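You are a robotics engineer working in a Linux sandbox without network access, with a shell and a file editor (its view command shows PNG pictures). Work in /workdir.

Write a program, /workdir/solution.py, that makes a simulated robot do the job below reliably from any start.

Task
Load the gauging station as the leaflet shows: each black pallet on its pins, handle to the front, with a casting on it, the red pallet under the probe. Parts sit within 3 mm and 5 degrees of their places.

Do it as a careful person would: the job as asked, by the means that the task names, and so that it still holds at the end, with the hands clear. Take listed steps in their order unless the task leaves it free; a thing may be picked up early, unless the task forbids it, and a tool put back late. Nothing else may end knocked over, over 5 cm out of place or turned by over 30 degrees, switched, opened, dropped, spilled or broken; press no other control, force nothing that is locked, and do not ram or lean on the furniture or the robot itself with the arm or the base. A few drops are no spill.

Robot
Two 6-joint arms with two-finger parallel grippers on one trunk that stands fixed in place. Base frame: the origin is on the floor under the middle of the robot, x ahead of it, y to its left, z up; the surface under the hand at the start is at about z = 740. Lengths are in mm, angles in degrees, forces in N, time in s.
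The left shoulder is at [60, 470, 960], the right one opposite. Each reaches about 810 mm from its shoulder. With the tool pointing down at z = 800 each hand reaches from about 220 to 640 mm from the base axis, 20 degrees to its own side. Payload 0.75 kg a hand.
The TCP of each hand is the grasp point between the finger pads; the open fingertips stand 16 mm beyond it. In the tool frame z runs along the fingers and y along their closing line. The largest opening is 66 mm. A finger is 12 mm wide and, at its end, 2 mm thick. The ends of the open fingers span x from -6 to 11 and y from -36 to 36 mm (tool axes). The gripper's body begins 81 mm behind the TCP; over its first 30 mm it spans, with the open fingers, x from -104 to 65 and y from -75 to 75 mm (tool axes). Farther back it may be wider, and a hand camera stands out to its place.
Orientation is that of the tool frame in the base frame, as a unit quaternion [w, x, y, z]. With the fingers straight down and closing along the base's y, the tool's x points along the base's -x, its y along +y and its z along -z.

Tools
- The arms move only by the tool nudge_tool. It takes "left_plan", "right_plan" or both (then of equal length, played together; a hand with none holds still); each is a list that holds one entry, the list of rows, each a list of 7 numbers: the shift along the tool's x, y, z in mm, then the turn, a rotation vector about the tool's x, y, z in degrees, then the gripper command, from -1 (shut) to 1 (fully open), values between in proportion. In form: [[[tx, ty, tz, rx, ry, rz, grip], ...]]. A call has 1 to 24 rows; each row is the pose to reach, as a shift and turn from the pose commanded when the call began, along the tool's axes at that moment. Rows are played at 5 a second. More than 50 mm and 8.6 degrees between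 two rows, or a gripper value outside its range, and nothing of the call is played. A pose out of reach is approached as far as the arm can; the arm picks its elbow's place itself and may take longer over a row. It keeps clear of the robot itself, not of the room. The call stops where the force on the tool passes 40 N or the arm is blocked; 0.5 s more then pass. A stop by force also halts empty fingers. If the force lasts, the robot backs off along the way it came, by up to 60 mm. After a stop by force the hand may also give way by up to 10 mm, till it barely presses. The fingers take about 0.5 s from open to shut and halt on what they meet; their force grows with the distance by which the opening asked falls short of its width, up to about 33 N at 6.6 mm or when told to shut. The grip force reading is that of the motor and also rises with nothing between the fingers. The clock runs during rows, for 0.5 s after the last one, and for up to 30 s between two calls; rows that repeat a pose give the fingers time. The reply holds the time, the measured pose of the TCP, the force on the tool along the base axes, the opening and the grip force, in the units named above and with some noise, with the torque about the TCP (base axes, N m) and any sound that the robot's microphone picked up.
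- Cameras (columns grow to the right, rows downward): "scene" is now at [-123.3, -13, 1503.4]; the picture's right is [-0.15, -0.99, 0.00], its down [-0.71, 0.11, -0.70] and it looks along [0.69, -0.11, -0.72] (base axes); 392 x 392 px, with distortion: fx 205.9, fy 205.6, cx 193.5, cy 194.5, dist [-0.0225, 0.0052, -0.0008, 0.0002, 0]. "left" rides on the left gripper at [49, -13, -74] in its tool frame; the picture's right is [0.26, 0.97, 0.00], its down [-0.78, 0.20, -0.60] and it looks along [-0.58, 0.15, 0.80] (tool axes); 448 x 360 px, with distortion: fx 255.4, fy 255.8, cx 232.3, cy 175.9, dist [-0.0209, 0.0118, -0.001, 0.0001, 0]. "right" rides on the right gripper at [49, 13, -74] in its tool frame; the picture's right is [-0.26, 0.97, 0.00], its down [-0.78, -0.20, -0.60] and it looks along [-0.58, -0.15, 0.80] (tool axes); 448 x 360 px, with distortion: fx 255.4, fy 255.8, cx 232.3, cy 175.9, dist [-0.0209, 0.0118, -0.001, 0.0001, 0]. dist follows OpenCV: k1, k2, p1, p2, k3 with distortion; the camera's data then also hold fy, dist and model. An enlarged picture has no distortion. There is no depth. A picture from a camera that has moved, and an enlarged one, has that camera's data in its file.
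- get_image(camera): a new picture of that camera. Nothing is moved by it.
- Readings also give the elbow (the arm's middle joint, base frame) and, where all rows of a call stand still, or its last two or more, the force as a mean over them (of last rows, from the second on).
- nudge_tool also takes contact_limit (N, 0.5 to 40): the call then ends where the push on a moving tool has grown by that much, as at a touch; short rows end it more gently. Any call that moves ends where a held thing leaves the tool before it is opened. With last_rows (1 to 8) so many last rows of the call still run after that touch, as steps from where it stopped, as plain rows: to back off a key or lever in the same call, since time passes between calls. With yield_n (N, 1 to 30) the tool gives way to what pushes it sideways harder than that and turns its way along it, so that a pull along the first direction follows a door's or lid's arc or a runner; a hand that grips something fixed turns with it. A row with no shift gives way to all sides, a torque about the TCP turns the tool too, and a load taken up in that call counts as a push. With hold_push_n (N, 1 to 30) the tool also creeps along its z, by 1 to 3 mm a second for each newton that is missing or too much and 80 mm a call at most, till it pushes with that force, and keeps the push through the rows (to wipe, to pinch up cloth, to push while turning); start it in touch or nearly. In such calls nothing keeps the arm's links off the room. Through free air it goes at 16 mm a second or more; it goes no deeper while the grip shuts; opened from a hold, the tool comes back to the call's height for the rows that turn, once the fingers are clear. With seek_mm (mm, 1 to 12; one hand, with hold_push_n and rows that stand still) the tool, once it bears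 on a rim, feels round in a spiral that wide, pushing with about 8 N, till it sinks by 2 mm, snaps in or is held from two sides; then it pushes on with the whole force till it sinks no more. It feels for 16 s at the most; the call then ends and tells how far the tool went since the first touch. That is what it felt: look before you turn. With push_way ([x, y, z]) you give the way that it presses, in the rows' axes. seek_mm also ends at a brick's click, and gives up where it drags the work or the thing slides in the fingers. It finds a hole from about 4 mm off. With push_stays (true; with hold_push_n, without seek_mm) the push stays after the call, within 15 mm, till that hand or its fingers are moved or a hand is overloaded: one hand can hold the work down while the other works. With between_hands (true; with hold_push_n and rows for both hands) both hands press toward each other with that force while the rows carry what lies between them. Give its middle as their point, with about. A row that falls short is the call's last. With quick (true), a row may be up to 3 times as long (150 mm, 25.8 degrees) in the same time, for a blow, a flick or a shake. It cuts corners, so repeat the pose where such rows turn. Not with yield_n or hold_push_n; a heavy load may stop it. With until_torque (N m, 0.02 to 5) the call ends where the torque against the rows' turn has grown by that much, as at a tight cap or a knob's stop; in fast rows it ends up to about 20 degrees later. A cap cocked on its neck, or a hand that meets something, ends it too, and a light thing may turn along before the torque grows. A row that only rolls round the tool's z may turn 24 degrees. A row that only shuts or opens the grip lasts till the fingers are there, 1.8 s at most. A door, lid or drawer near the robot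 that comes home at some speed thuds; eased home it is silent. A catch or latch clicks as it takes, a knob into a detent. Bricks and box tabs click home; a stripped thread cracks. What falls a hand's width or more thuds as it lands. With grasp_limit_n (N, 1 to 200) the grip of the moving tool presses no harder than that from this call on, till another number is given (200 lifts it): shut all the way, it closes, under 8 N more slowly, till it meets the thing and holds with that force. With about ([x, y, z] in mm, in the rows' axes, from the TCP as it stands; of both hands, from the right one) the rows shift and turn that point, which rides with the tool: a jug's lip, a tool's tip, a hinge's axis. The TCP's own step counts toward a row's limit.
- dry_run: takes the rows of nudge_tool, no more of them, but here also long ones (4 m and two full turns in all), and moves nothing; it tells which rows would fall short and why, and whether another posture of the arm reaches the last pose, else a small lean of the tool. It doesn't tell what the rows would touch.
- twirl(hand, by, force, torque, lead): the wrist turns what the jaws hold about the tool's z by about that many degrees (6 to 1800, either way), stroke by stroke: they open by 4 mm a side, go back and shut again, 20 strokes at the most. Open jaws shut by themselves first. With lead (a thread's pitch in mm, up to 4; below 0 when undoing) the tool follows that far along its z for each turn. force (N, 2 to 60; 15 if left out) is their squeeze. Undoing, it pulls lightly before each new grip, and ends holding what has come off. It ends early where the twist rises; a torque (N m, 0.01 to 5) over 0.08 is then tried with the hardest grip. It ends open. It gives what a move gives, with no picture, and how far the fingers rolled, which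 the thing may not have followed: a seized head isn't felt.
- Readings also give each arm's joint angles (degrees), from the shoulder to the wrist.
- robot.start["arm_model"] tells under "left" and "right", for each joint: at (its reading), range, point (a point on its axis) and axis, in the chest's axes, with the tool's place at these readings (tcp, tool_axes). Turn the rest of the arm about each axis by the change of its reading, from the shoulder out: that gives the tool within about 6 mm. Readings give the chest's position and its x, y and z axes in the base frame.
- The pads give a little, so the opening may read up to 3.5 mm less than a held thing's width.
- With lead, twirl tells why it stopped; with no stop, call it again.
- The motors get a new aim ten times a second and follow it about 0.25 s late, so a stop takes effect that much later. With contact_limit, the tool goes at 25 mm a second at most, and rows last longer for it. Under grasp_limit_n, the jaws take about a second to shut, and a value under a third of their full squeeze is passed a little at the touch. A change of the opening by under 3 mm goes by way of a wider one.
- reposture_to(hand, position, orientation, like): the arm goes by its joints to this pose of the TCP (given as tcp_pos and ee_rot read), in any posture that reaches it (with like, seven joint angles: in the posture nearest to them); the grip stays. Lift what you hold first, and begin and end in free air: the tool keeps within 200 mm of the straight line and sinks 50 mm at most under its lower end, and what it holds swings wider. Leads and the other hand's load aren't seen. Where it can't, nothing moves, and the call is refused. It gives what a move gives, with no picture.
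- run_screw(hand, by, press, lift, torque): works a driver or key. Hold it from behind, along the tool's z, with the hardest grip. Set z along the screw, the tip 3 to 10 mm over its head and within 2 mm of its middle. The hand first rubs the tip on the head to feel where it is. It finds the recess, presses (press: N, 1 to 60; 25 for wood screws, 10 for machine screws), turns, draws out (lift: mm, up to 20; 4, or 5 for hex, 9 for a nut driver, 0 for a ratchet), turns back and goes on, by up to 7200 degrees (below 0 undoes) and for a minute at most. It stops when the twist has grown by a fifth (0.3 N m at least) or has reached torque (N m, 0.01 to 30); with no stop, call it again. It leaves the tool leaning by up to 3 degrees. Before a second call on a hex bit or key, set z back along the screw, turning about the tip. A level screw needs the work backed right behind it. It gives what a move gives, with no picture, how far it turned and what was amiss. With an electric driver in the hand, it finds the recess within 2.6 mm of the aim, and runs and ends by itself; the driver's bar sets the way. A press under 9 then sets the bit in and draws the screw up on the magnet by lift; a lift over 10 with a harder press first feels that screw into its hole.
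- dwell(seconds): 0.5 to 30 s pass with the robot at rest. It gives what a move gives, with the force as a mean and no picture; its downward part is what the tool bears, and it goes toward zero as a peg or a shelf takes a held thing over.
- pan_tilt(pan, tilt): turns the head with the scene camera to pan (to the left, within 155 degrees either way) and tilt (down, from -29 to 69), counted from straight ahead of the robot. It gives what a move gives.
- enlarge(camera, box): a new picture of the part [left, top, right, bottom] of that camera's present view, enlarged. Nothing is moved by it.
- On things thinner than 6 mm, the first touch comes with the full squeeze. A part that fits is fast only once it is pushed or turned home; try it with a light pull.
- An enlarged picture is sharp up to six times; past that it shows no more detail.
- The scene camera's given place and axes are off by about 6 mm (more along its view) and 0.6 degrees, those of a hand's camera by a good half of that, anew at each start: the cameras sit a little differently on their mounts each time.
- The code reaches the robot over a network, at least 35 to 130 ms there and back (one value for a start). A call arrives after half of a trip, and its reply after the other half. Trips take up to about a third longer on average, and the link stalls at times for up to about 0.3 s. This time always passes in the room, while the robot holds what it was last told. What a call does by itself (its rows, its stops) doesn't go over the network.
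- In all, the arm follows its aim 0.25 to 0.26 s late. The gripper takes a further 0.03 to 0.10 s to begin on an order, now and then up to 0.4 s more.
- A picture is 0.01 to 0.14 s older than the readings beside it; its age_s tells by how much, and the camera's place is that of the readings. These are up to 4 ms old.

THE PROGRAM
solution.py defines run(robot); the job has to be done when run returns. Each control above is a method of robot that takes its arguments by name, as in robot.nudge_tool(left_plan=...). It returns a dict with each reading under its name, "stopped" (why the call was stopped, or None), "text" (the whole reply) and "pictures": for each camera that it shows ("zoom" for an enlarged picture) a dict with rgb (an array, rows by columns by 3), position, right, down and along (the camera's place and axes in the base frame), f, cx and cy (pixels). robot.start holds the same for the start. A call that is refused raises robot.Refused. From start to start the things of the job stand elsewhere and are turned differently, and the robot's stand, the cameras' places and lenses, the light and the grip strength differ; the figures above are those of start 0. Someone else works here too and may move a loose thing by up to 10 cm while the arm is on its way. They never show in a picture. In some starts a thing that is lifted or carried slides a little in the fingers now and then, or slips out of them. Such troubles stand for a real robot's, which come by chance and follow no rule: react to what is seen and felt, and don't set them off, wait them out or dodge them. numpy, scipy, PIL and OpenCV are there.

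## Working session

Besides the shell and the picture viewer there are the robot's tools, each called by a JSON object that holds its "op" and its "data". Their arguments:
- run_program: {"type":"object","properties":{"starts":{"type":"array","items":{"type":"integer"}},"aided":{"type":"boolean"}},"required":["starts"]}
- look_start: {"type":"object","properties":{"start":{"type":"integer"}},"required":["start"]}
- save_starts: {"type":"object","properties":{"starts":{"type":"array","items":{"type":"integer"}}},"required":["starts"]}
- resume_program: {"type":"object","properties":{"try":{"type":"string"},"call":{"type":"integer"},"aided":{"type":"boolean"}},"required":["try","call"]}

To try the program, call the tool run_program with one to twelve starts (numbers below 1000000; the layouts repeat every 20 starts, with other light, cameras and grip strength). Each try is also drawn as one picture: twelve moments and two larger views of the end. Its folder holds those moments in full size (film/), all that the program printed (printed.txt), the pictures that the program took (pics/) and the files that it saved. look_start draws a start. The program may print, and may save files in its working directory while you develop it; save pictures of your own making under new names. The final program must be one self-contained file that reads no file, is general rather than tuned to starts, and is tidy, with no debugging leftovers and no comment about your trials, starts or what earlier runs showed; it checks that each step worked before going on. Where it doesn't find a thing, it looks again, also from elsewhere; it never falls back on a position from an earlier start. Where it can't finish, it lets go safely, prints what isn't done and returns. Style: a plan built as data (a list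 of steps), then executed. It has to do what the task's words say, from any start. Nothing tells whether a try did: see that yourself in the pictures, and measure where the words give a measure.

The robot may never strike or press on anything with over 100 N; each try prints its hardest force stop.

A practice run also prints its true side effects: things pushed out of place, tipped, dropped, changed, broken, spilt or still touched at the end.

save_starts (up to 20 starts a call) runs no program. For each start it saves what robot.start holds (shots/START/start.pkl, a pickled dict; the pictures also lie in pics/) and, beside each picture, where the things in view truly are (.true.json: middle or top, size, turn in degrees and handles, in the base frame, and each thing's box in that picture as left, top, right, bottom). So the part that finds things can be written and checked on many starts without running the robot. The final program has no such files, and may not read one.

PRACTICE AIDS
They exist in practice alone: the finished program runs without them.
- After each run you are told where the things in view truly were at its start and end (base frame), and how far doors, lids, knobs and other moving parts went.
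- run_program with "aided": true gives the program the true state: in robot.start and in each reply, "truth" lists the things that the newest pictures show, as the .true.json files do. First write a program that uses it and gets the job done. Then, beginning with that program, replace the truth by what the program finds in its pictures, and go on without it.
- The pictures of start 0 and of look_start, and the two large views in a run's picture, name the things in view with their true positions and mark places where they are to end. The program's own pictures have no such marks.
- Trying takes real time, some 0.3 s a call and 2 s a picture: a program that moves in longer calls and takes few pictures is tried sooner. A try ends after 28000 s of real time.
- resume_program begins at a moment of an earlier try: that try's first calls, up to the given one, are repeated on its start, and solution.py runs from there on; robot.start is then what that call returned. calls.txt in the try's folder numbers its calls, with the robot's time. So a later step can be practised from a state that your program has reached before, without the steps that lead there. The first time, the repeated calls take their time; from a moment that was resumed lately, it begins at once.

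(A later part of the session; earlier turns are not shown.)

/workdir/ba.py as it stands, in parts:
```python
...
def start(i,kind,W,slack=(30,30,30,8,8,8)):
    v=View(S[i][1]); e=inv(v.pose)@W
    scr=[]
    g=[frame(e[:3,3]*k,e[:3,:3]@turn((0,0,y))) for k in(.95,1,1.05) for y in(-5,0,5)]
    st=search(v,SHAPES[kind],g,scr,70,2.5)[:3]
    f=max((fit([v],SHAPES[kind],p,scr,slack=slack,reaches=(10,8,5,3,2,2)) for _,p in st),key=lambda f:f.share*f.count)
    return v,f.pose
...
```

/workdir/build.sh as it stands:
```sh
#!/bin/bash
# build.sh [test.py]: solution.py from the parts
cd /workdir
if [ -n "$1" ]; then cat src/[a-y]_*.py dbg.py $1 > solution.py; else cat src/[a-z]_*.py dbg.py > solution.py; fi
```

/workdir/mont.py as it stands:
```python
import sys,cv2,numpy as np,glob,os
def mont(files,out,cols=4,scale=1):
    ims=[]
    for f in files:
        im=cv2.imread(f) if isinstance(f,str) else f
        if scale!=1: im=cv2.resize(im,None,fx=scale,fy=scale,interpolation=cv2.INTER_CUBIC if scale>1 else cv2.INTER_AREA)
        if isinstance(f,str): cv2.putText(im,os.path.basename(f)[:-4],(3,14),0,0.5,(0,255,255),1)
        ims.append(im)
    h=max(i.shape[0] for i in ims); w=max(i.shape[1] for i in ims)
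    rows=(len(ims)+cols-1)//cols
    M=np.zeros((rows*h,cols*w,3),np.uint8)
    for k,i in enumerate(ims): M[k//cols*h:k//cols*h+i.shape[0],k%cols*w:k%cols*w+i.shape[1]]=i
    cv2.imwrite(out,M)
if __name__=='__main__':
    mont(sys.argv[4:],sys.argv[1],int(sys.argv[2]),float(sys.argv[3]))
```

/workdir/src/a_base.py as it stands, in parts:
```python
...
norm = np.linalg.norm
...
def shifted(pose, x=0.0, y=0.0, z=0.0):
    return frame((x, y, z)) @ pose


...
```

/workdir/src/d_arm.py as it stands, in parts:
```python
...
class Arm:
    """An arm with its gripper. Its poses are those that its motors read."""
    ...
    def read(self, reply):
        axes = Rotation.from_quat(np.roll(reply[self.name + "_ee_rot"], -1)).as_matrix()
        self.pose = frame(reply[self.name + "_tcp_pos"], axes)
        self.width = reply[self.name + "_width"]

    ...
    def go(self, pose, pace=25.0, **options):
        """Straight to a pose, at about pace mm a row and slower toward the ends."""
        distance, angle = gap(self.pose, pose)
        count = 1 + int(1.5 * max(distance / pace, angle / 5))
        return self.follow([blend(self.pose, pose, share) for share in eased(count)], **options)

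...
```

```bash
cd /workdir && cat src/d_arm.py src/e_survey.py src/f_hand.py
```

```text
# ---------------------------------------------------------------- the arms

UPPER_ARM, FOREARM, WRIST_TO_TCP = np.array([59.55, 0, 300]), 300.0, 199.7
# Waist, shoulder, elbow and three wrist joints; clear of their ends and of the stretched elbow and wrist.
JOINT_RANGE = np.array([(-150, 150), (-95, 64), (32, 165), (-120, 120), (14, 120), (-167, 167)])
# Friction: how far each joint rests from its command after rising, and after falling.
JOINT_LAG = np.array([(-0.13, 0.2, -0.4, -0.15, -0.15, -0.15), (0.13, 2.6, 0.7, 0.15, 0.15, 0.15)])
LAG_DOUBT = np.kron([[1, 0.4], [0.4, 1]], np.diag([0.04, 0.4, 0.2, 0.1, 0.1, 0.1]) ** 2)
FULL_OPENING = 66.0


def tool(yaw, tilt=0.0):
    """Tool axes with the fingers down, leaning by tilt toward the heading yaw."""
    return turn((0, 0, yaw)) @ turn((0, -tilt, 0)) @ np.diag([-1.0, 1, -1])


def quaternion(pose):
    return np.roll(Rotation.from_matrix(pose[:3, :3]).as_quat(), 1).tolist()


class Trouble(Exception):
    """A step didn't work out."""


class Arm:
    """An arm with its gripper. Its poses are those that its motors read."""

    def __init__(self, robot, name):
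        self.robot, self.name = robot, name
        self.side = 1 if name == "left" else -1
        self.shoulder = np.array([60.0, 470.0 * self.side, 960.0])
        self.lag, self.doubt = JOINT_LAG.copy(), LAG_DOUBT.copy()
        self.opening = FULL_OPENING
        self.read(robot.start)
        self.aim = self.pose

    def read(self, reply):
        axes = Rotation.from_quat(np.roll(reply[self.name + "_ee_rot"], -1)).as_matrix()
        self.pose = frame(reply[self.name + "_tcp_pos"], axes)
        self.width = reply[self.name + "_width"]

    def joints(self, pose):
        """The joint angles that give a pose, or each of many; the elbow is stretched where it is too far."""
        x, y, z = np.moveaxis(pose[..., :3, 3] - WRIST_TO_TCP * pose[..., :3, 2] - self.shoulder, -1, 0)
        upper, offset = norm(UPPER_ARM), np.arctan2(UPPER_ARM[0], UPPER_ARM[2])
        bend = np.arccos(np.clip((x * x + y * y + z * z - upper ** 2 - FOREARM ** 2) / (2 * upper * FOREARM), -1, 1))
        lean = np.arctan2(np.hypot(x, y), z) - np.arctan2(FOREARM * np.sin(bend), upper + FOREARM * np.cos(bend))
        waist, pitch = np.arctan2(y, x), lean + bend
        xs, ys, zs = (np.moveaxis(pose[..., row, :3], -1, 0) for row in range(3))
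        ahead, side = np.cos(waist) * xs + np.sin(waist) * ys, np.cos(waist) * ys - np.sin(waist) * xs
        down, along = np.cos(pitch) * ahead - np.sin(pitch) * zs, np.sin(pitch) * ahead + np.cos(pitch) * zs
        return np.degrees(np.stack([waist, lean - offset, bend + offset, np.arctan2(side[2], down[2]),
                                    np.arccos(np.clip(along[2], -1, 1)), np.arctan2(along[1], -along[0])], axis=-1))

    def links(self, joints):
        """The elbow's place, the wrist's place and the tool's pose at these joint angles."""
        axes = turn((0, 0, joints[0])) @ turn((0, joints[1], 0))
        elbow = self.shoulder + axes @ UPPER_ARM
        axes = axes @ turn((0, joints[2], 0))
        wrist = elbow + FOREARM * axes[:, 2]
        axes = axes @ turn((0, 0, joints[3])) @ turn((0, joints[4], 0)) @ turn((0, 0, joints[5]))
        return elbow, wrist, frame(wrist + WRIST_TO_TCP * axes[:, 2], axes)

    def pose_at(self, joints):
        return self.links(joints)[2]

    def leeway(self, pose):
        """How many degrees the nearest joint has left at a pose, or at each of many."""
        joints = self.joints(np.asarray(pose))
        return np.minimum(joints - JOINT_RANGE[:, 0], JOINT_RANGE[:, 1] - joints).min(axis=-1)

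    def play(self, aims, **options):
        """Command these poses, a row each or more; false if the robot stopped on the way."""
        rows = []
        for last, aim in zip([self.aim] + aims, aims):
            distance, angle = gap(last, aim)
            count = 1 + int(max(distance / 46, angle / 7.6))
            rows += [blend(last, aim, (k + 1) / count) for k in range(count)]
        grip = float(np.clip(2 * self.opening / FULL_OPENING - 1, -1, 1))
        while rows:
            count = len(list(itertools.takewhile(lambda row: gap(self.aim, row)[1] < 120, rows[:24])))
            steps = [inv(self.aim) @ row for row in rows[:count]]
            plan = [[*step[:3, 3].tolist(), *rotvec(step).tolist(), grip] for step in steps]
            reply = self.robot.nudge_tool(**{self.name + "_plan": [plan]}, **options)
            self.read(reply)
            if reply["stopped"] or "as far as the arm can" in reply["text"]:
                print(f"The {self.name} arm was stopped: {reply['stopped'] or 'out of reach'}")
                self.aim = self.pose
                return False
            self.aim, rows = rows[count - 1], rows[count:]
        return True

    def load_share(self, joints):
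        """The shoulder's lag grows with the reach."""
        reach = norm(self.pose_at(joints)[:2, 3] - self.shoulder[:2])
        return np.array([1, (reach + 80) / 680, 1, 1, 1, 1])

    def follow(self, path, free=True, **options):
        """Lead the tool along a path, each joint commanded ahead by its friction.

        At the end the commands ease off, so that the joints don't creep. In free air the friction is learnt."""
        start = at = self.joints(self.pose)
        command, way, aims = self.joints(self.aim), np.zeros(6), []
        for pose in path:
            step = self.joints(pose) - at
            step[np.abs(step) < 0.04] = 0
            at, way = at + step, np.where(step != 0, np.sign(step), way)
            lag = self.lag * self.load_share(at)
            command = np.where(step != 0, at - np.where(way > 0, lag[0], lag[1]), command)
            aims.append(self.pose_at(command))
        slack = np.where(way != 0, at - lag.mean(axis=0), command)
        done = self.play(aims + [aims[-1]] * 3 + [self.pose_at(slack)], **options)
        self.doubt += LAG_DOUBT * min(1, 0.005 + np.abs(at - start).max() / 100)
        if done and free:
            self.learn(command, way)
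        return done

    def learn(self, command, way):
        """A Kalman step: where the joints have come to rest tells their lag."""
        joints = self.joints(self.pose)
        nudged = [inv(self.pose) @ self.pose_at(joints + step) for step in np.eye(6)]
        slack = inv(np.transpose([[*pose[:3, 3], *rotvec(pose)] for pose in nudged])) * 0.35
        picks = np.hstack([np.diag((way * side > 0) * self.load_share(joints)) for side in (1, -1)])
        noise = slack @ slack.T + np.diag(np.where(way != 0, 0.04 ** 2, 100))
        gain = self.doubt @ picks.T @ inv(picks @ self.doubt @ picks.T + noise)
        self.lag += (gain @ (joints - command - picks @ self.lag.ravel())).reshape(2, 6)
        self.doubt -= gain @ picks @ self.doubt

    def go(self, pose, pace=25.0, **options):
        """Straight to a pose, at about pace mm a row and slower toward the ends."""
        distance, angle = gap(self.pose, pose)
        count = 1 + int(1.5 * max(distance / pace, angle / 5))
        return self.follow([blend(self.pose, pose, share) for share in eased(count)], **options)

    def grip(self, opening, **options):
        self.opening = opening
        self.play([self.aim] * 3, **options)

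    def reposture(self, pose):
        """Go to a nearby pose in free air, which also makes the commanded pose known exactly."""
        joints = self.joints(pose) * [-self.side, 1, 1, -self.side, 1, -self.side]
        self.read(self.robot.reposture_to(hand=self.name, position=pose[:3, 3].tolist(), orientation=quaternion(pose),
                                          like=np.insert(joints, 2, 0).tolist()))
        self.aim = pose

# ---------------------------------------------------------------- finding the things

TABLE_Z, TRAY_FLOOR = 740.0, 4.0
AREA = box(190, 760, -700, 620, TABLE_Z, TABLE_Z + 60)  # where loose things are looked for
COUNTS = {"station": 1, "leaflet": 1, "tray": 1, "red": 1, "black": 3, "casting": 3}
GOOD_SHARE = {"station": 0.7, "leaflet": 0.75, "tray": 0.45, "red": 0.78, "black": 0.78, "casting": 0.65}
ON_TABLE = (30, 30, 5, 0.6, 0.6, 20)  # the slack of a fit for what stands on the table
# The enlarged parts of the scene camera's picture, as slopes: left, top, right, bottom.
TILES = [(-0.65, -0.65, 0.65, 0.1)] + [(left, -0.24, left + 0.58, 0.34) for left in (-0.85, -0.29, 0.27)]


def scene_view(robot, pan=0):
    """A sharp view of the table from the head, whose pose is set right by the platform's edge."""
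    robot.pan_tilt(pan=pan, tilt=50)
    pictures = [robot.get_image(camera="scene")["pictures"]["scene"]]
    plain = View(pictures[0])
    for tile in TILES:
        pixels = np.clip(np.reshape(tile, (2, 2)) * plain.f + plain.centre, 0, plain.size - 1)
        pictures.append(robot.enlarge(camera="scene", box=pixels.astype(int).ravel().tolist())["pictures"]["zoom"])
    view = mosaic(pictures, 700, np.array([-0.85, -0.55]), np.array([0.85, 0.34]))
    eye = frame(view.pose[:3, 3])
    edge = Shape([moved_edges(PLATFORM_EDGE, inv(eye))], [box(-1, 1, -1, 1, 500, 501)])
    seen = fit([view], edge, inv(view.pose) @ eye, slack=(4, 4, 4, 0.4, 0.4, 0.4), reaches=(20, 14, 8, 4, 2))
    if seen.share > 0.5:
        view.pose = eye @ inv(seen.pose)
    return view


def screens_of(things, camera):
    """What may stand in the way of a camera at that pose, in its frame."""
    back = inv(camera)
    return [(thing.shape, back @ thing.pose, 2) for thing in things] + [(PLATFORM, back, 4)]


def spots(view, kind, count):
    """The places whose colours, seen from above, are most like such a thing's."""
    pitch, height = 3.0, {"casting": 22, "station": 40}.get(kind, 14)
    xs, ys = (np.arange(AREA[:, k].min(), AREA[:, k].max(), pitch) for k in (0, 1))
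    grid = np.stack(np.broadcast_arrays(xs[:, None], ys, TABLE_Z + height), axis=-1)
    pixels = view.pixels(apply(inv(view.pose), grid))
    seen = view.shows(pixels) & ~PLATFORM.hides(view.pose[:3, 3], grid.reshape(-1, 3), 6).reshape(grid.shape[:2])
    colours = view.colours(pixels, 1.0)
    table = np.median(colours[seen], axis=0)
    red, green, blue = np.moveaxis(np.where(seen[..., None], colours / table, 1), -1, 0)

    def disc(image, outer, inner=0.0):
        radii = norm(np.mgrid[-20:21, -20:21], axis=0) * pitch
        kernel = (inner <= radii) & (radii <= outer)
        return cv2.filter2D(image, -1, kernel / kernel.sum())

    if kind == "casting":
        likeness = 2 * disc(red, 25, 20) - disc(red, 18, 14) - disc(red, 35, 29)
    elif kind == "black":
        dark = np.clip(0.85 - np.max([red - 0.25, green, blue - 0.2], axis=0), 0, 0.25)
        likeness = disc(dark, 42) - disc(dark, 60, 54) / 2
    else:
        likeness = disc({"red": red - green, "tray": blue - red}[kind], 45)
        if kind == "tray":
            likeness = cv2.GaussianBlur(likeness, (0, 0), 15)
    peaks = np.argwhere(likeness == cv2.dilate(likeness, np.ones((13, 13))))
    peaks = sorted(map(tuple, peaks), key=lambda peak: -likeness[peak])[:count]
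    return [grid[peak][:2] for peak in peaks]


def guesses_for(view, kind, found):
    """Groups of poses that such a thing may have, and how far (mm) from them it may be."""
    if kind == "station":
        return [[level(x, y, TABLE_Z, yaw) for yaw in range(-12, 13, 3)] for x in (440, 520, 600) for y in (-120, 0, 120)], 75
    if kind == "leaflet":
        station = found[0].pose
        return [[station @ level(x, y, 0, yaw) for yaw in range(-24, 25, 3)] for x in (120, 180) for y in (-120, -20, 80)], 65
    if kind == "tray":
        return [[level(x, y + along, TABLE_Z, yaw) for yaw in range(-40, 41, 5) for along in (-50, 0, 50)]
                for x, y in spots(view, kind, 2)], 40
    if kind == "casting":
        return [[level(x, y, TABLE_Z + TRAY_FLOOR)] for x, y in spots(view, kind, 10)], 12
    return [[level(x, y, TABLE_Z, yaw) for yaw in range(0, 360, 10)] for x, y in spots(view, kind, 2 * COUNTS[kind] + 1)], 32


def stood(pose, eye, height):
    """The level pose at that height which looks from the eye like the given one."""
    place = eye + (pose[:3, 3] - eye) * (height - eye[2]) / (pose[2, 3] - eye[2])
    return level(*place, yaw_of(pose))


def find(view, kind, found, count):
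    """Up to count things of a kind in a view, besides those already found."""
    back, shape, screens = inv(view.pose), SHAPES[kind], screens_of(found, view.pose)
    groups, reach = guesses_for(view, kind, found)
    fits = []
    for group in groups:
        reach_px = reach * view.f[0] / (back @ group[0])[2, 3]
        for _, pose in search(view, shape, [back @ guess for guess in group], screens, reach_px, 1.5 + reach / 50)[:2]:
            prior = back @ stood(view.pose @ pose, view.pose[:3, 3], group[0][2, 3])
            fits.append(fit([view], shape, prior, screens, slack=ON_TABLE, reaches=(5, 3, 2, 2)))
            if kind == "casting":
                fits[-1] = fit([view], shape, by_lugs(view, fits[-1].pose, screens), screens, slack=ON_TABLE, reaches=(2, 2))
    things = []
    for best in sorted(fits, key=lambda result: -result.merit):
        pose = stood(view.pose @ best.pose, view.pose[:3, 3], groups[0][0][2, 3])
        rivals = [thing for thing in found + things if thing.kind == kind or {thing.kind, kind} <= {"black", "red", "casting"}]
        if len(things) < count and best.share > GOOD_SHARE[kind] and all(gap(pose, rival.pose)[0] > 45 for rival in rivals):
            things.append(Thing(kind, pose)); things[-1].fit = best
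    return things


def by_lugs(view, pose, screens):
    """A casting's pose turned about its axis to where the bright lugs show."""
    ring = visible_edges(LUG_RING, pose, screens)
    if len(ring) < 30:
        return pose
    red = view.colours(view.pixels(apply(pose, ring[:, :3]))[None], 0.8)[0, :, 0]
    bright = np.clip(red - np.median(red), 0, None)
    waves = 360 / LUG_PITCH
    phase = np.angle((bright - bright.mean()) @ np.exp(1j * waves * np.arctan2(ring[:, 1], ring[:, 0])), deg=True)
    return pose @ level(0, 0, 0, phase / waves)

# ---------------------------------------------------------------- the hands

FINGERTIP = np.array([2.7, 0, 15.4])  # the middle of the fingers' ends, in the tool's frame
CLOSE_SHARE = 0.6  # of a thing's edges, those that must show in a hand's picture


def rod(first, second):
    """A pose at one point whose z points to the other."""
    along = (second - first) / norm(second - first)
    across = np.cross(along, [0.01, 0.02, 1])
    across /= norm(across)
    return frame(first, np.column_stack([across, np.cross(along, across), along]))


class Hand(Arm):
    """An arm with its camera. What the cameras see ties the motors' readings to the room."""

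    def __init__(self, robot, name):
        super().__init__(robot, name)
        self.lens = View(robot.start["pictures"][name])
        self.told_mount = self.mount = inv(self.pose) @ self.lens.pose  # the camera, in the tool's frame
        self.shift, self.twist = np.zeros(3), np.eye(3)
        self.load, self.hold = None, None  # what it carries, and that thing's pose in the tool's frame
        self.rest = frame((330, 480 * self.side, 1100), tool(0))

    @property
    def place(self):
        """The tool's pose in the room."""
        return frame(self.pose[:3, 3] + self.shift, self.twist @ self.pose[:3, :3])

    @place.setter
    def place(self, place):
        self.shift, self.twist = place[:3, 3] - self.pose[:3, 3], place[:3, :3] @ self.pose[:3, :3].T

    @property
    def camera(self):
        return self.place @ self.mount

    def reading(self, place):
        """What the motors read with the tool at a place."""
        return frame(place[:3, 3] - self.shift, self.twist.T @ place[:3, :3])

    def move(self, place, pace=12.0, **options):
        return self.go(self.reading(place), pace, **options)

    def parts(self, place=None):
        """Its gripper, links and load as things, here or at another place."""
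        place = self.place if place is None else place
        elbow, wrist, _ = self.links(self.joints(place))
        parts = [Thing("gripper", place, GRIPPER), Thing("fingers", place, fingers_shape(round(self.width))),
                 Thing("link", rod(self.shoulder, elbow), LINK), Thing("link", rod(elbow, wrist), LINK)]
        return parts + ([Thing(self.load.kind, place @ self.hold)] if self.load else [])

    def view_of(self, picture):
        view = View(picture)
        self.pose = view.pose @ inv(self.told_mount)
        return view

    def look(self):
        return self.view_of(self.robot.get_image(camera=self.name)["pictures"][self.name])

    def zoom(self, points):
        """An enlarged picture of the part of its view where these points are."""
        lens = self.lens
        pixels = lens.pixels(apply(inv(self.camera), points))
        size = (lens.size - 1) * np.clip((np.ptp(pixels, axis=0) + 24) / lens.size, 0.2, 1).max()
        corner = np.clip((pixels.min(axis=0) + pixels.max(axis=0) - size) / 2, 0, lens.size - 1 - size)
        part = np.concatenate([corner, corner + size]).astype(int).tolist()
        return self.view_of(self.robot.enlarge(camera=self.name, box=part)["pictures"]["zoom"])

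    def screens(self, things):
        """What may stand before its camera, its own fingers included."""
        return screens_of(things, self.camera) + [(fingers_shape(round(self.width)), inv(self.mount), 1.0)]

    def calibrate(self):
        """Find how the camera sits on its mount, from the outline of the open fingers."""
        view, shape, told = self.look(), fingers_shape(round(self.width)), inv(self.told_mount)
        view.rgb = np.repeat(np.clip(view.rgb.max(axis=2, keepdims=True), 40, 95), 3, axis=2)
        fits = [fit([view], shape, told @ frame(offset), prior=told, slack=(5, 5, 5, 0.2, 0.2, 0.2),
                    reaches=(14, 10, 6, 3, 2)) for offset in itertools.product((-4, 4), repeat=3)]
        best = max(fits, key=lambda result: result.share)
        note(self.name, 'calibrate', best.share, six(inv(best.pose) @ told))
        if best.share > 0.8:
            self.mount = inv(best.pose)
        return best.share > 0.8

    def seek(self, views, thing, others, reach):
        """A thing's pose in the camera's frame, within reach mm of where it should be."""
        expected, screens = inv(self.camera) @ thing.pose, self.screens(others)
        slack = (30, 30, 30, 8, 8, 8)
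        best = fit(views, thing.shape, expected, screens, slack=slack)
        if best.share < 0.85:
            guesses = [frame(expected[:3, 3] * scale, expected[:3, :3] @ turn((0, pitch, yaw)))
                       for scale in (0.93, 1, 1.07) for pitch, yaw in ((0, 0), (0, -5), (0, 5), (6, 0), (-6, 0))]
            reach_px = min(75, reach * views[0].f[0] / max(expected[2, 3], 100))
            starts = search(views[0], thing.shape, guesses, screens, reach_px, 2.5)[:5]
            best = max([best] + [fit(views, thing.shape, start, screens, slack=slack) for _, start in starts],
                       key=lambda result: result.merit)
        if best.count >= 30:
            best = fit(views, thing.shape, best.pose, screens, slack=slack, reaches=(3, 2, 1.5))
        debug(f'{self.name} {thing.kind}', views[0], [(thing.shape, best.pose, screens)], best); note('   off', six(inv(expected) @ best.pose))
        if best.share < CLOSE_SHARE or best.count < 30:
            raise Trouble(f"the {self.name} hand doesn't see the {thing.kind}")
        return best.pose

    def sight(self, views, thing, others, reach):
        """Tell the hand's place from pictures of a thing that stands still."""
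        self.place = thing.pose @ inv(self.mount @ self.seek(views, thing, others, reach))
        note('   corr', self.name, 'q', self.joints(self.pose).round(1), 'shift', self.shift, 'twist', rotvec(self.twist)); LOG.append((self.name, 0, self.pose, self.place))
```

```bash
cd /workdir && cat src/g_plan.py
```

```text
# ---------------------------------------------------------------- room to move

MARGIN = 32.0  # kept on the way, where the hand's place is known from the motors alone


def nearest(points, things, limit):
    """How near the points come to the things; limit at the most."""
    low, high = points.min(axis=0), points.max(axis=0)
    middle, radius = (low + high) / 2, norm(high - low) / 2
    for thing in things:
        back = inv(thing.pose)
        centre = apply(back, middle)
        if norm(centre - np.clip(centre, thing.shape.low, thing.shape.high)) < radius + limit:
            limit = min(limit, thing.shape.distance(apply(back, points), max(limit, 1)))
    return limit


def body_clearance(hand, place, things, limit):
    """How near the gripper's body and the arm come to the things and the table."""
    elbow, wrist, _ = hand.links(hand.joints(place))
    body, arm = apply(place, GRIPPER.skin), np.vstack([np.linspace(end, elbow, 10) for end in (hand.shoulder, wrist)])
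    return min(nearest(body, things, limit), body[:, 2].min() - TABLE_Z, nearest(arm, things, limit + 38) - 38)


def platform_clearance(place, limit):
    """The robot keeps its hands off its platform as if they were fully open."""
    return PLATFORM.distance(apply(place, np.vstack([GRIPPER.skin, fingers_shape(FULL_OPENING).skin])), limit)


def clearance(hand, place, things, limit=MARGIN):
    """How near the hand, its arm and its load come to anything."""
    points = apply(place, fingers_shape(round(hand.width)).skin)
    if hand.load:
        points = np.vstack([points, apply(place @ hand.hold, hand.load.shape.skin)])
    return min(body_clearance(hand, place, things, limit), platform_clearance(place, limit), nearest(points, things, limit),
               PLATFORM.distance(points, limit), points[:, 2].min() - TABLE_Z)


def raised(hand, place, height):
    """A place lifted to a height and drawn in toward the shoulder as far as the arm's reach asks."""
    if height <= place[2, 3]:
        return place
    place = shifted(place, z=height - place[2, 3])
    inward = hand.shoulder[:2] - (place[:2, 3] - WRIST_TO_TCP * place[:2, 2])
    for _ in range(40):
        if hand.joints(place)[2] > JOINT_RANGE[2, 0] + 4:
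            break
        place = shifted(place, *(5 * inward / norm(inward)))
    return place


def standoff(place, distance):
    """A place back from another, half along the fingers and half upward."""
    way = [0, 0, 1] - place[:3, 2]
    return shifted(place, *(distance * way / norm(way)))


def sweep(hand, first, last, keep_level):
    """A smooth way between two places, by the joints or with the load kept level; empty if there is none."""
    start, end = hand.joints(first), hand.joints(last)
    span = max(gap(first, last)[0] / 22, np.abs((end - start) / [2.5, 2.5, 3, 5, 5, 6]).max())
    shares = eased(1 + int(1.5 * span))
    path = [hand.pose_at(start + share * (end - start)) for share in shares]
    if not keep_level:
        return path
    yaw = yaw_of(last @ inv(first))
    for swing in (yaw, yaw - 360 * np.sign(yaw)):
        lean = rotvec(turn((0, 0, -swing)) @ last[:3, :3] @ first[:3, :3].T)
        turns = [turn((0, 0, share * swing)) @ turn(share * lean) @ first[:3, :3] for share in shares]
        level_path = [frame(place[:3, 3] + WRIST_TO_TCP * (axes[:, 2] - place[:3, 2]), axes) for place, axes in zip(path, turns)]
        leeway = hand.leeway([first] + level_path)
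        if np.abs(np.diff(hand.joints(np.array([first] + level_path)), axis=0)).max() < 12 \
                and leeway.min() > min(0, leeway[0], leeway[-1]) - 1:
            return level_path
    return []


# A way's height, and its middle stop: how far along, how much of the turn is done, and how far toward the robot.
DETOURS = sorted(itertools.product((0, 830, 860, 900, 950, 1000, 1060, 1130),
                                   [(0, 0, 0), *itertools.product((0.2, 0.6, 0.9, 1.15), (0, 0.5, 1), (70, 130, 190))]),
                 key=lambda detour: max(detour[0], 800) + 0.3 * detour[1][2])


def route(hand, start, goal, things, keep_level=False):
    """The lowest way from start to goal that keeps the margin, as far as its ends do; empty if there is none."""
    ends, lifts = [(end, clearance(hand, end, things)) for end in (start, goal)], {}

    def is_clear(place):
        wanted = min([MARGIN] + [room + 0.15 * gap(place, end)[0] for end, room in ends])
        return clearance(hand, place, things) > wanted - 4

    for height, (share, turned, pull) in DETOURS:
        if 0 < height <= min(start[2, 3], goal[2, 3]):
            continue
        if height not in lifts:
            lifts[height] = [raised(hand, start, height), raised(hand, goal, height)]
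        stops = lifts[height]
        if pull:
            position = blend(*stops, share)[:3, 3] - [pull, 0, 0]
            position[2] = max(stop[2, 3] for stop in stops)
            stops = [stops[0], frame(position, blend(*stops, turned)[:3, :3]), stops[1]]
        if not all(stop is start or stop is goal or hand.leeway(stop) > -3 and is_clear(stop) for stop in stops):
            continue
        legs = [sweep(hand, first, last, keep_level) for first, last in zip([start] + stops, stops + [goal]) if first is not last]
        path = [place for leg in legs for place in leg]
        if all(legs) and all(map(is_clear, path[4::8] + path[::8] + path[2::4])):
            return path
    return []


# ---------------------------------------------------------------- where to watch from

def lookouts(hand, targets, others, obstacles):
    """Places from which the hand's camera sees much of the targets, the best first."""
    centre, choices = targets[0].pose[:3, 3] + [0, 0, 15], []
    for distance, slope, heading in itertools.product((220, 270, 330), (25, 40, 52), range(0, 360, 15)):
        axes = tool(heading, slope)
        eye = centre - distance * axes[:, 2]
        turns = [axes @ turn((0, 0, spin)) @ turn((0, 14, 0)) for spin in range(-150, 151, 30)]
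        places = [frame(eye - each @ hand.mount[:3, 3], each) for each in turns]
        places = [place for leeway, place in sorted(zip(hand.leeway(places), places), key=lambda pair: -pair[0]) if leeway > 3]
        if places:
            camera = places[0] @ hand.mount
            counts = [len(visible_edges(target.shape, inv(camera) @ target.pose,
                                        screens_of([thing for thing in others if thing is not target], camera)))
                      for target in targets]
            choices.append((counts[0] * min(counts[-1], 120) / distance ** 0.5, places))
    for _, places in sorted(choices, key=lambda choice: -choice[0]):
        yield from itertools.islice((place for place in places if clearance(hand, place, obstacles, 50) >= 50), 1)


# ---------------------------------------------------------------- choosing grips

@dataclass
class Handling:
    """How a kind of thing is held and brought to its seat."""
    grips: list  # (the tool's pose in the thing's frame, how well it is liked)
    turns: list  # the turns about its z that leave it the same
    opening: float
    width: tuple  # what the fingers read when they hold it
    entry: float  # how high over its seat it meets the pins or the spigot
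    approach: list  # (x, z) from its seat: where it is looked at on its way in


def grip_at(point, finger_point, axes):
    return frame(point - axes @ finger_point, axes)


def neck_grip(flipped, tilt, lean):
    """Pallets are held by the handle's neck, close to their middle of weight, where they hardly droop."""
    axes = turn((lean, 0, 0)) @ (tool(180, -tilt) if flipped else tool(0, tilt))
    height = 19 + 4.7 * abs(np.sin(np.radians(tilt))) + 12 * abs(np.sin(np.radians(lean)))
    return grip_at([-46, 0, height], FINGERTIP, axes), (0.7 if lean else 1.0) * (1 - abs(tilt - 15) / 200)


NECK_GRIPS = [neck_grip(flipped, tilt, lean) for flipped in (False, True) for tilt in range(-40, 51, 5)
              for lean in ((0, -8, 8) if tilt in (-10, 0, 10) else (0,))]
# Castings are held across their wall, between the lugs.
WALL_GRIPS = [(grip_at([0, 0, 14.5], [2.5, 0, 11], tool(0, tilt)), 1 - abs(tilt) / 200) for tilt in range(-50, 51, 10)]
HANDLING = {
    "black": Handling(NECK_GRIPS, [0], 48, (26, 33), PIN_HEIGHT, [(0, 42), (0, 11)]),
    "red": Handling(NECK_GRIPS, [0], 48, (26, 33), PIN_HEIGHT, [(-105, 32), (-55, 14), (0, 11)]),
    "casting": Handling(WALL_GRIPS, list(range(0, 360, LUG_PITCH)), FULL_OPENING, (45, 58), SPIGOT_TOP - BOSS_TOP, [(0, 44), (0, 16)]),
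}
LOOK_DISTANCES = (80, 28)  # from where a hand looks at what it is about to grip
LIFT = 38.0


def hover(kind, pose, grip, seating):
    """The hand's place over a thing's pose, after lifting it or before it goes in."""
    x, z = HANDLING[kind].approach[0] if seating else (0, LIFT)
    return pose @ shifted(grip, x=x, z=z)


def fitness(hand, kind, grip, pose, things, seating):
    """From 0 to 1, how much room a hand has to take or leave a thing at a pose with this grip."""
    places = [pose @ grip, standoff(pose @ grip, LOOK_DISTANCES[0]), hover(kind, pose, grip, seating)]
    score = min(1.0, hand.leeway(places).min() / 18)
    for place in places:
        if score > 0:
            fingers = apply(place, fingers_shape(HANDLING[kind].opening).skin)
            score = min(score, (platform_clearance(place, 23) - 3) / 20, (nearest(fingers, things, 11) - 2) / 9,
                        (body_clearance(hand, place, things, 30) - 8) / 22)
    return score


@dataclass
class Hold:
    """A way to hold a thing where it is taken or left."""
    score: float
    hand: Hand
    grip: np.ndarray
    pose: np.ndarray
    seating: bool = False

    @property
    def place(self):
        return self.pose @ self.grip


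def holds(hands, kind, pose, things, seating=False):
    """All holds that have room, for any of the thing's like poses."""
    handling, found = HANDLING[kind], []
    for hand, (grip, liking), yaw in itertools.product(hands, handling.grips, handling.turns):
        turned = pose @ level(0, 0, 0, yaw)
        found.append(Hold(liking * fitness(hand, kind, grip, turned, things, seating), hand, grip, turned, seating))
    return [hold for hold in found if hold.score > 0]


def direct_moves(takes, leaves):
    """(score, take, leave) for each pair of holds with one grip."""
    return [(min(take.score, leave.score) * (1 + 0.1 * max(take.score, leave.score) - gap(take.pose, leave.pose)[1] / 900), take, leave)
            for take in takes for leave in leaves if take.hand is leave.hand and take.grip is leave.grip]


def relay_moves(thing, takes, leaves, station, things, count=6):
    """Moves to a free spot on the table from where another grip leads on."""
    centres = [apply(station.pose, (x, y, 0)) for x in range(-220, 81, 30) for y in range(-520, 351, 30)]
    centres = [centre for centre in centres if centre[0] > 270 and nearest(centre[None] + [0, 0, 10], things, 65) >= 65]
    if not (takes and leaves and centres):
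        return []
    spots = np.array([[level(*centre, yaw) for yaw in range(0, 360, 20)] for centre in centres])
    firsts, seconds = (np.array([np.minimum(hold.score, hold.hand.leeway(spots @ hold.grip) / 22) for hold in each])
                       for each in (takes, leaves))
    onward = np.max([np.roll(seconds.max(axis=0), yaw // 20, axis=1) for yaw in HANDLING[thing.kind].turns], axis=0)
    hopes = np.minimum(firsts.max(axis=0), onward) - norm(spots[..., :3, 3] - thing.pose[:3, 3], axis=-1) / 2000
    moves = []
    for index in np.argsort(-hopes, axis=None)[:1500]:
        where = np.unravel_index(index, hopes.shape)
        spot, take = spots[where], takes[firsts[:, where[0], where[1]].argmax()]
        if hopes[where] < 0.05 or sum(move[0] > hopes[where] - 0.15 for move in moves) >= count:
            break
        if nearest(apply(spot, thing.shape.skin), things, 25) < 25:
            continue
        score = min(take.score, fitness(take.hand, thing.kind, take.grip, spot, things, False))
        if score > 0:
            rooms = []
            for yaw in HANDLING[thing.kind].turns:
                second = seconds[:, where[0], (where[1] + yaw // 20) % hopes.shape[1]]
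                leave = leaves[second.argmax()]
                rooms.append(min(second.max(), fitness(leave.hand, thing.kind, leave.grip, spot @ level(0, 0, 0, yaw), things, False)))
            score = min(score, max(rooms), hopes[where]) * (1 - gap(take.pose, spot)[1] / 900)
            moves.append((score, take, Hold(score, take.hand, take.grip, spot)))
    return [move for move in moves if move[0] > 0]
```

```bash
cd /workdir && cat src/h_cell.py src/z_run.py
```

```text
# ---------------------------------------------------------------- the work

@dataclass(frozen=True)
class Step:
    kind: str
    nest: int
    text: str


class Cell:
    """The two hands, what is known of the things, and the moves that load the station."""

    def __init__(self, robot):
        self.robot = robot
        self.hands = [Hand(robot, "left"), Hand(robot, "right")]
        self.things = []
        self.seated = {}  # for each step that is done, its thing

    @property
    def station(self):
        return self.things[0]

    def other(self, hand):
        return self.hands[hand is self.hands[0]]

    def besides(self, *things):
        return [thing for thing in self.things if thing not in things]

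    def obstacles(self, hand):
        return self.besides(hand.load, self.other(hand).load) + self.other(hand).parts()

    def seat_of(self, step):
        return self.station.pose @ NESTS[step.nest] @ level(0, 0, BOSS_TOP if step.kind == "casting" else 0)

    # ---- getting about

    def prepare(self):
        for hand in self.hands:
            hand.go(hand.rest, 40)
            hand.reposture(hand.rest)
            hand.calibrate()

    def travel(self, hand, goal, path=None):
        things = self.obstacles(hand)
        path = path or hand.load and route(hand, hand.place, goal, things, True) or route(hand, hand.place, goal, things)
        if not path:
            raise Trouble(f"the {hand.name} hand has no free way")
        if not hand.follow([hand.reading(place) for place in path]):
            raise Trouble(f"the {hand.name} hand didn't get to its place")

    def park(self, hand):
        if gap(hand.pose, hand.rest)[0] > 30:
            self.travel(hand, hand.rest)
        hand.place = hand.pose
        hand.grip(FULL_OPENING)
        hand.reposture(hand.rest)

    def survey(self):
        """Look at the whole table: check what is known, and search for the rest."""
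        view = scene_view(self.robot)
        kept = []
        for thing in self.things:
            screens = screens_of(self.besides(thing), view.pose)
            seen = fit([view], thing.shape, inv(view.pose) @ thing.pose, screens, slack=(2, 2, 1, 0.5, 0.5, 2), reaches=(3, 2))
            distance, angle = gap(view.pose @ seen.pose, thing.pose)
            note('check', thing.kind, round(seen.share, 2), seen.count, round(distance, 1), round(angle, 1))
            if thing is self.station or seen.share > GOOD_SHARE[thing.kind] - 0.1 and distance < 4 and angle < 4:
                kept.append(thing)
        self.things = kept
        self.seated = {step: thing for step, thing in self.seated.items() if thing in kept}
        for kind, count in COUNTS.items():
            missing = count - sum(thing.kind == kind for thing in self.things)
            if missing:
                self.things += find(view, kind, self.things, missing)
            if not self.things:
                raise Trouble("the station isn't to be seen")
        debug('survey', view, [(t.shape, inv(view.pose) @ t.pose) for t in self.things], k=1)

    # ---- one thing from one place to another

    def choose(self, thing, goal):
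        """The best holds to take a thing and to leave it: at its goal, or else on the way there."""
        things = self.besides(thing)
        takes, leaves = holds(self.hands, thing.kind, thing.pose, things), holds(self.hands, thing.kind, goal, things, True)
        moves = direct_moves(takes, leaves)
        if max((move[0] for move in moves), default=0) < 0.45:
            moves += [(0.6 * score, take, leave) for score, take, leave in relay_moves(thing, takes, leaves, self.station, things)]
        for score, take, leave in sorted(moves, key=lambda move: -move[0])[:10]:
            hand = take.hand
            hand.load, hand.hold = thing, inv(take.grip)
            path = route(hand, hover(thing.kind, take.pose, take.grip, False),
                         hover(thing.kind, leave.pose, leave.grip, leave.seating), self.obstacles(hand), True)
            hand.load = None
            if path:
                note('move', thing.kind, hand.name, round(score, 2), 'grip z', take.grip[:3, 2], 'x', take.grip[0, 0].round(1), 'seat' if leave.seating else leave.pose[:2, 3])
                return take, leave
        raise Trouble(f"there is no way to move the {thing.kind}")

    def take(self, thing, hold):
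        hand, handling = hold.hand, HANDLING[thing.kind]
        thing.pose = hold.pose
        self.travel(hand, standoff(hold.place, LOOK_DISTANCES[0]))
        hand.sight([hand.look()], thing, self.besides(thing), 45)
        if norm(hand.shift) > 35 or norm(rotvec(hand.twist)) > 11:
            raise Trouble(f"the {thing.kind} has been moved")
        for distance in LOOK_DISTANCES[1:]:
            hand.move(standoff(hold.place, distance))
            hand.sight([hand.look()], thing, self.besides(thing), 10)
        hand.grip(handling.opening)
        hand.move(standoff(hold.place, 8), 8)
        hand.move(hold.place, 4, free=False)
        note('   at grip', six(inv(hold.pose) @ hand.place @ inv(hold.grip)))
        hand.grip(0)
        hand.grip(0)
        hand.load, hand.hold = thing, inv(hold.grip)
        note('   width', hand.width)
        self.check_grip(hand)
        hand.move(shifted(hand.place, z=LIFT), 8)
        self.check_grip(hand)

    def check_grip(self, hand):
        low, high = HANDLING[hand.load.kind].width
        if not low < hand.width < high:
            raise Trouble(f"the {hand.load.kind} isn't in the fingers")

    def release(self, hand):
        thing = hand.load
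        thing.pose, hand.load = hand.place @ hand.hold, None
        hand.grip(HANDLING[thing.kind].opening)
        hand.grip(HANDLING[thing.kind].opening)
        hand.move(standoff(hand.place, LOOK_DISTANCES[0]), 8)

    def set_down(self, hold):
        hand = hold.hand
        self.travel(hand, shifted(hold.place, z=LIFT))
        hand.move(shifted(hold.place, z=8), 8)
        hand.move(shifted(hold.place, z=-3), 3, free=False)
        self.release(hand)

    def post_watcher(self, hold, support):
        """The hand whose camera is to see the load go in, brought to where it can."""
        hand, watcher = hold.hand, self.other(hold.hand)
        if hand.load.kind == "casting" and hold.grip[0, 2] < 0.26:
            return hand
        parts = hand.parts(hold.place)
        obstacles = self.obstacles(watcher) + parts + hand.parts(standoff(hold.place, LOOK_DISTANCES[0]))
        places = lookouts(watcher, [parts[-1], support], self.besides(hand.load) + parts, obstacles)
        for place in itertools.islice(places, 8):
            path = route(watcher, watcher.place, place, self.obstacles(watcher))
            if path:
                self.travel(watcher, place, path)
                return watcher
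        raise Trouble("there is no place to watch from")

    def watch(self, watcher, hand, support, seat, first=False):
        """Where the load is, from its seat; this also tells the hand's place."""
        thing = hand.load
        *parts, carried = hand.parts()
        others = self.besides(thing, support) + ([] if watcher is hand else parts)
        if first or watcher is hand:
            views = [watcher.look()]
            watcher.sight(views, support, others + [carried], 45 if first else 10)
            carried.pose = hand.place @ hand.hold
        if watcher is not hand:
            if first:
                hand.place = watcher.camera @ watcher.seek(views, carried, others + [support], 30) @ inv(hand.hold)
                *parts, carried = hand.parts()
                others = self.besides(thing, support) + parts
                views = [watcher.zoom(apply(seat, box(-60, 60, -50, 50, -22, 0))), views[0]]
                watcher.sight(views, support, others + [carried], 5)
            views = [watcher.zoom(carried.points)]
        seen = watcher.seek(views, carried, others + [support], 10)
        if watcher is hand:
            hand.hold = hand.mount @ seen
        else:
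            hand.place = watcher.camera @ seen @ inv(hand.hold)
        off = inv(seat) @ hand.place @ hand.hold
        note('   LOAD', six(off), 'shift', hand.shift, 'twist', rotvec(hand.twist))
        return off

    def seat(self, step, hold):
        hand, handling, seat = hold.hand, HANDLING[step.kind], hold.pose
        thing = hand.load
        support = self.seated[Step("black", step.nest, "")] if step.kind == "casting" else self.station
        self.travel(hand, hover(step.kind, seat, hold.grip, True))
        watcher = self.post_watcher(hold, support)

        def bring(x, y, z, pace=6, **options):
            hand.move(seat @ frame((x, y, z)) @ inv(hand.hold), pace, **options)
            self.check_grip(hand)
            return self.watch(watcher, hand, support, seat)

        off = self.watch(watcher, hand, support, seat, first=True)
        for x, z in handling.approach:
            off = bring(x, 0, z)
        for _ in range(10):
            if off[2, 3] < handling.entry - 4:
                break
            if norm(off[:2, 3]) < 1.3 and norm(rotvec(off)) < 2 and off[2, 3] > handling.entry + 1:
                off = bring(0, 0, -1, 3, free=False)
            else:
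                off = bring(0, 0, handling.approach[-1][1], 4)
        else:
            raise Trouble(f"the {step.kind} doesn't go in")
        self.release(hand)
        thing.pose = seat
        others = self.besides(thing, support) + ([] if watcher is hand else hand.parts())
        if watcher is hand:
            views = [hand.look()]
            hand.sight(views, support, others + [thing], 15)
        else:
            views = [watcher.zoom(thing.points)]
        off = inv(seat) @ watcher.camera @ watcher.seek(views, thing, others + [support], 10)
        note('   FINAL', six(off))
        self.seated[step] = thing
        if watcher is not hand:
            self.park(watcher)

    def carry_out(self, step):
        """Bring the rightmost loose thing of its kind toward its seat."""
        loose = [thing for thing in self.things if thing.kind == step.kind and thing not in self.seated.values()]
        if not loose:
            raise Trouble(f"no loose {step.kind} is to be seen")
        thing = min(loose, key=lambda each: each.pose[1, 3])
        take, leave = self.choose(thing, self.seat_of(step))
        self.take(thing, take)
        if leave.seating:
            self.seat(step, leave)
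        else:
            self.set_down(leave)
        self.park(take.hand)


PLAN = [Step(kind, nest, "") for kind in ("black", "casting") for nest in (2, 1, 0)] + [Step("red", 3, "")]


def run(robot):
    cell = Cell(robot)
    cell.prepare()
    try:
      for step in PLAN:
        for _ in range(4):
            cell.survey()
            if step in cell.seated:
                break
            note('=====', step, time.time() - T0)
            cell.carry_out(step)
            if step in cell.seated:
                break
      cell.survey(); print(len(cell.seated))
    except Trouble as e:
        print(step, e)
    pickle.dump(LOG, open('log.pkl', 'wb')); print(time.time() - T0, time.process_time())
```

```bash
cd /workdir && cat runs/022_start13/printed.txt; ls runs/022_start13/pics runs/022_start13/film; python3 mont.py /tmp/m.png 2 1 runs/022_start13/d002.jpg runs/022_start13/d003.jpg
```

```text
The right arm was stopped: stopped in row 12 (right hand): the held thing left the tool; the commanded pose is now the measured one
Step(kind='black', nest=2, text='') the right hand didn't get to its place
63.89858031272888 21.857967688
runs/022_start13/film:
00_0s.png
01_5s.png
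02_10s.png
03_10s.png
04_12s.png
05_33s.png
06_39s.png
07_45s.png
08_50s.png
09_50s.png
10_57s.png
11_57s.png

runs/022_start13/pics:
000_left.json
000_left.png
000_right.json
000_right.png
000_scene.json
000_scene.png
004_left.json
004_left.png
007_right.json
007_right.png
010_scene.json
010_scene.png
011_zoom.json
011_zoom.png
012_zoom.json
012_zoom.png
013_zoom.json
013_zoom.png
014_zoom.json
014_zoom.png
018_right.json
018_right.png
021_right.json
021_right.png
```

View /workdir/runs/022_start13/film.png

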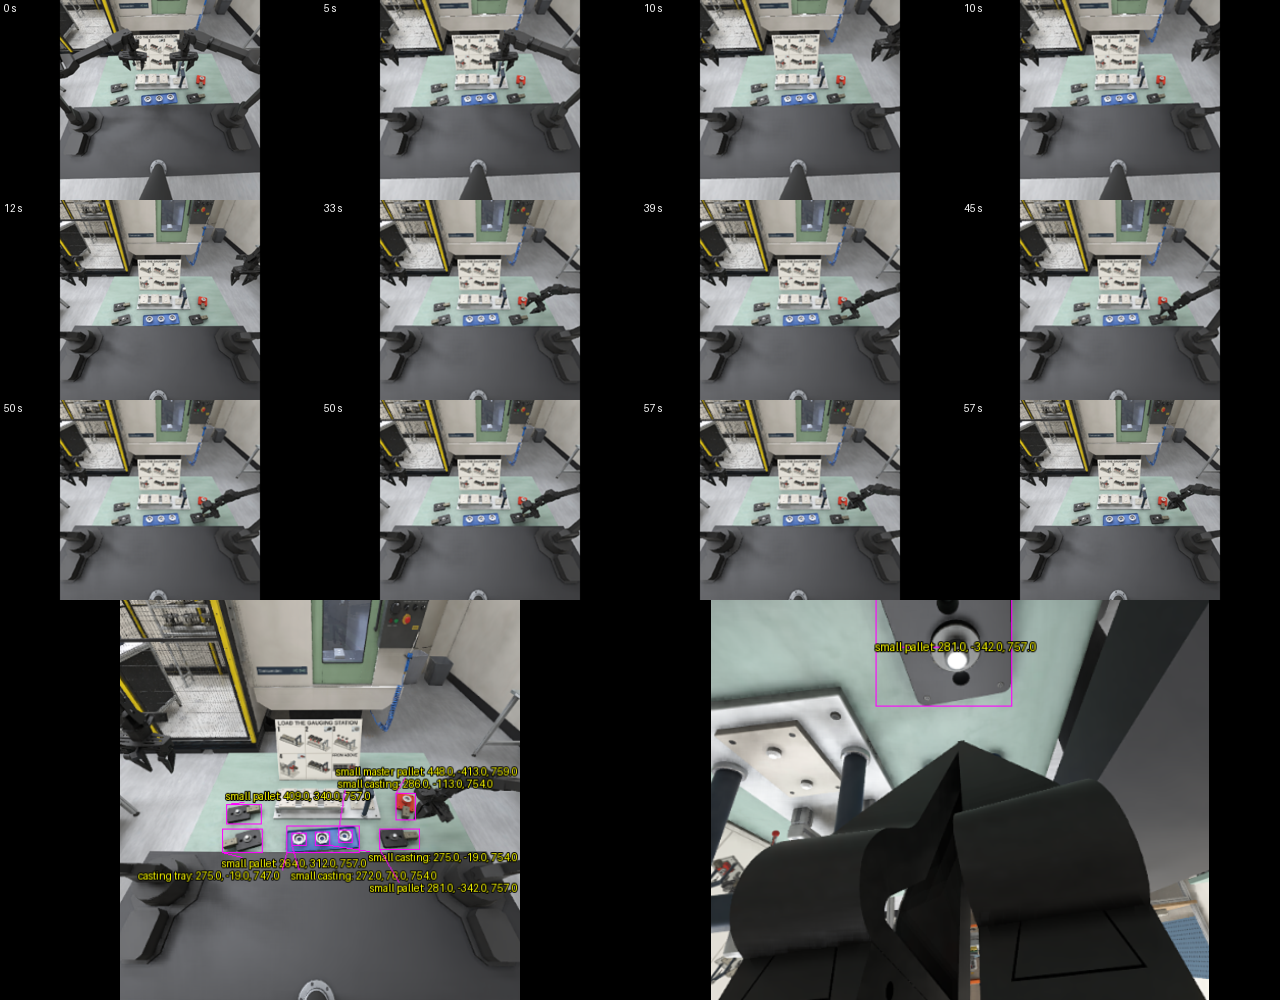

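View /tmp/m.png

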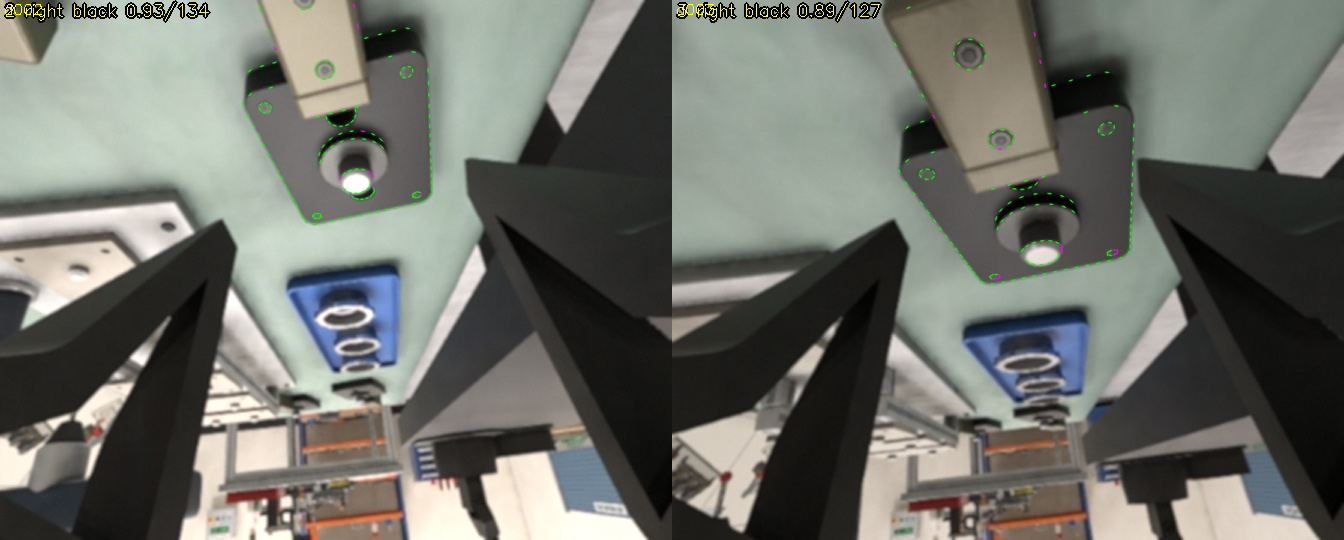

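```bash
cd /workdir && cat > t30.py <<'EOF'
def run(robot):
    h=Arm(robot,'right'); h.opening=0
    def show(tag):
        r=robot.get_image(camera='scene'); h.read(r)
        t=[t for t in r['truth'] if 'pallet' in t['name'] and 'master' not in t['name']]
        t=min(t,key=lambda t:np.linalg.norm(np.array(t.get('middle',t.get('top')))[:2]-h.pose[:2,3]))
        print(tag,r['clock'],h.pose[:3,3],h.width,r['right_finger_force'],r['right_force'],{k:v for k,v in t.items() if k in('middle','turn','tilt','top')})
    print(robot.start['truth'][0] if robot.start.get('truth') else None)
    show('start')
    for k in range(8):
        robot.dwell(seconds=1.5); show('dwell')
EOF
./build.sh t30.py; python3 -c "
import json,glob
print(open(sorted(glob.glob('shots/13/pics/*scene*.true.json'))[0]).read()[:700])"
```

```text
{"time_s": 0.0, "things": [{"name": "small pallet", "centre": [264.0, 312.0, 757.0], "size": [80.0, 148.0, 34.0], "yaw": -161.0, "tilt": 0, "foot_top_z": [740.0, 774.0], "box": [98, 186, 137, 208]}, {"name": "small casting", "centre": [272.0, 76.0, 754.0], "size": [56.0, 56.0, 20.0], "yaw": -69.0, "tilt": 0, "foot_top_z": [744.0, 764.0], "box": [165, 189, 178, 201]}, {"name": "small pallet", "centre": [409.0, 340.0, 757.0], "size": [80.0, 148.0, 34.0], "yaw": 13.0, "tilt": 0, "foot_top_z": [740.0, 774.0], "box": [99, 163, 133, 183]}, {"name": "small casting", "centre": [275.0, -19.0, 754.0], "size": [56.0, 56.0, 20.0], "yaw": -52.0, "tilt": 0, "foot_top_z": [744.0, 764.0], "box": [188, 187, 
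```

```bash
cd /workdir && cat > t30.py <<'EOF'
def run(robot):
    h=Arm(robot,'right'); h.opening=0
    def show(tag):
        r=robot.get_image(camera='scene'); h.read(r)
        t=[t for t in r['truth'] if t['name']=='small pallet']
        t=min(t,key=lambda t:np.linalg.norm(np.array(t['centre'])[:2]-h.pose[:2,3]))
        print(tag,r['clock'],h.pose[:3,3],h.width,r['right_finger_force'],r['right_force'],t['centre'],t['tilt'],t['foot_top_z'])
    show('start')
    h.go(shifted(h.pose,z=38),8); show('lifted')
    for k in range(7):
        robot.dwell(seconds=1.5); show('dwell')
    robot.get_image(camera='right')
EOF
./build.sh t30.py
```

```text
(no output)
```

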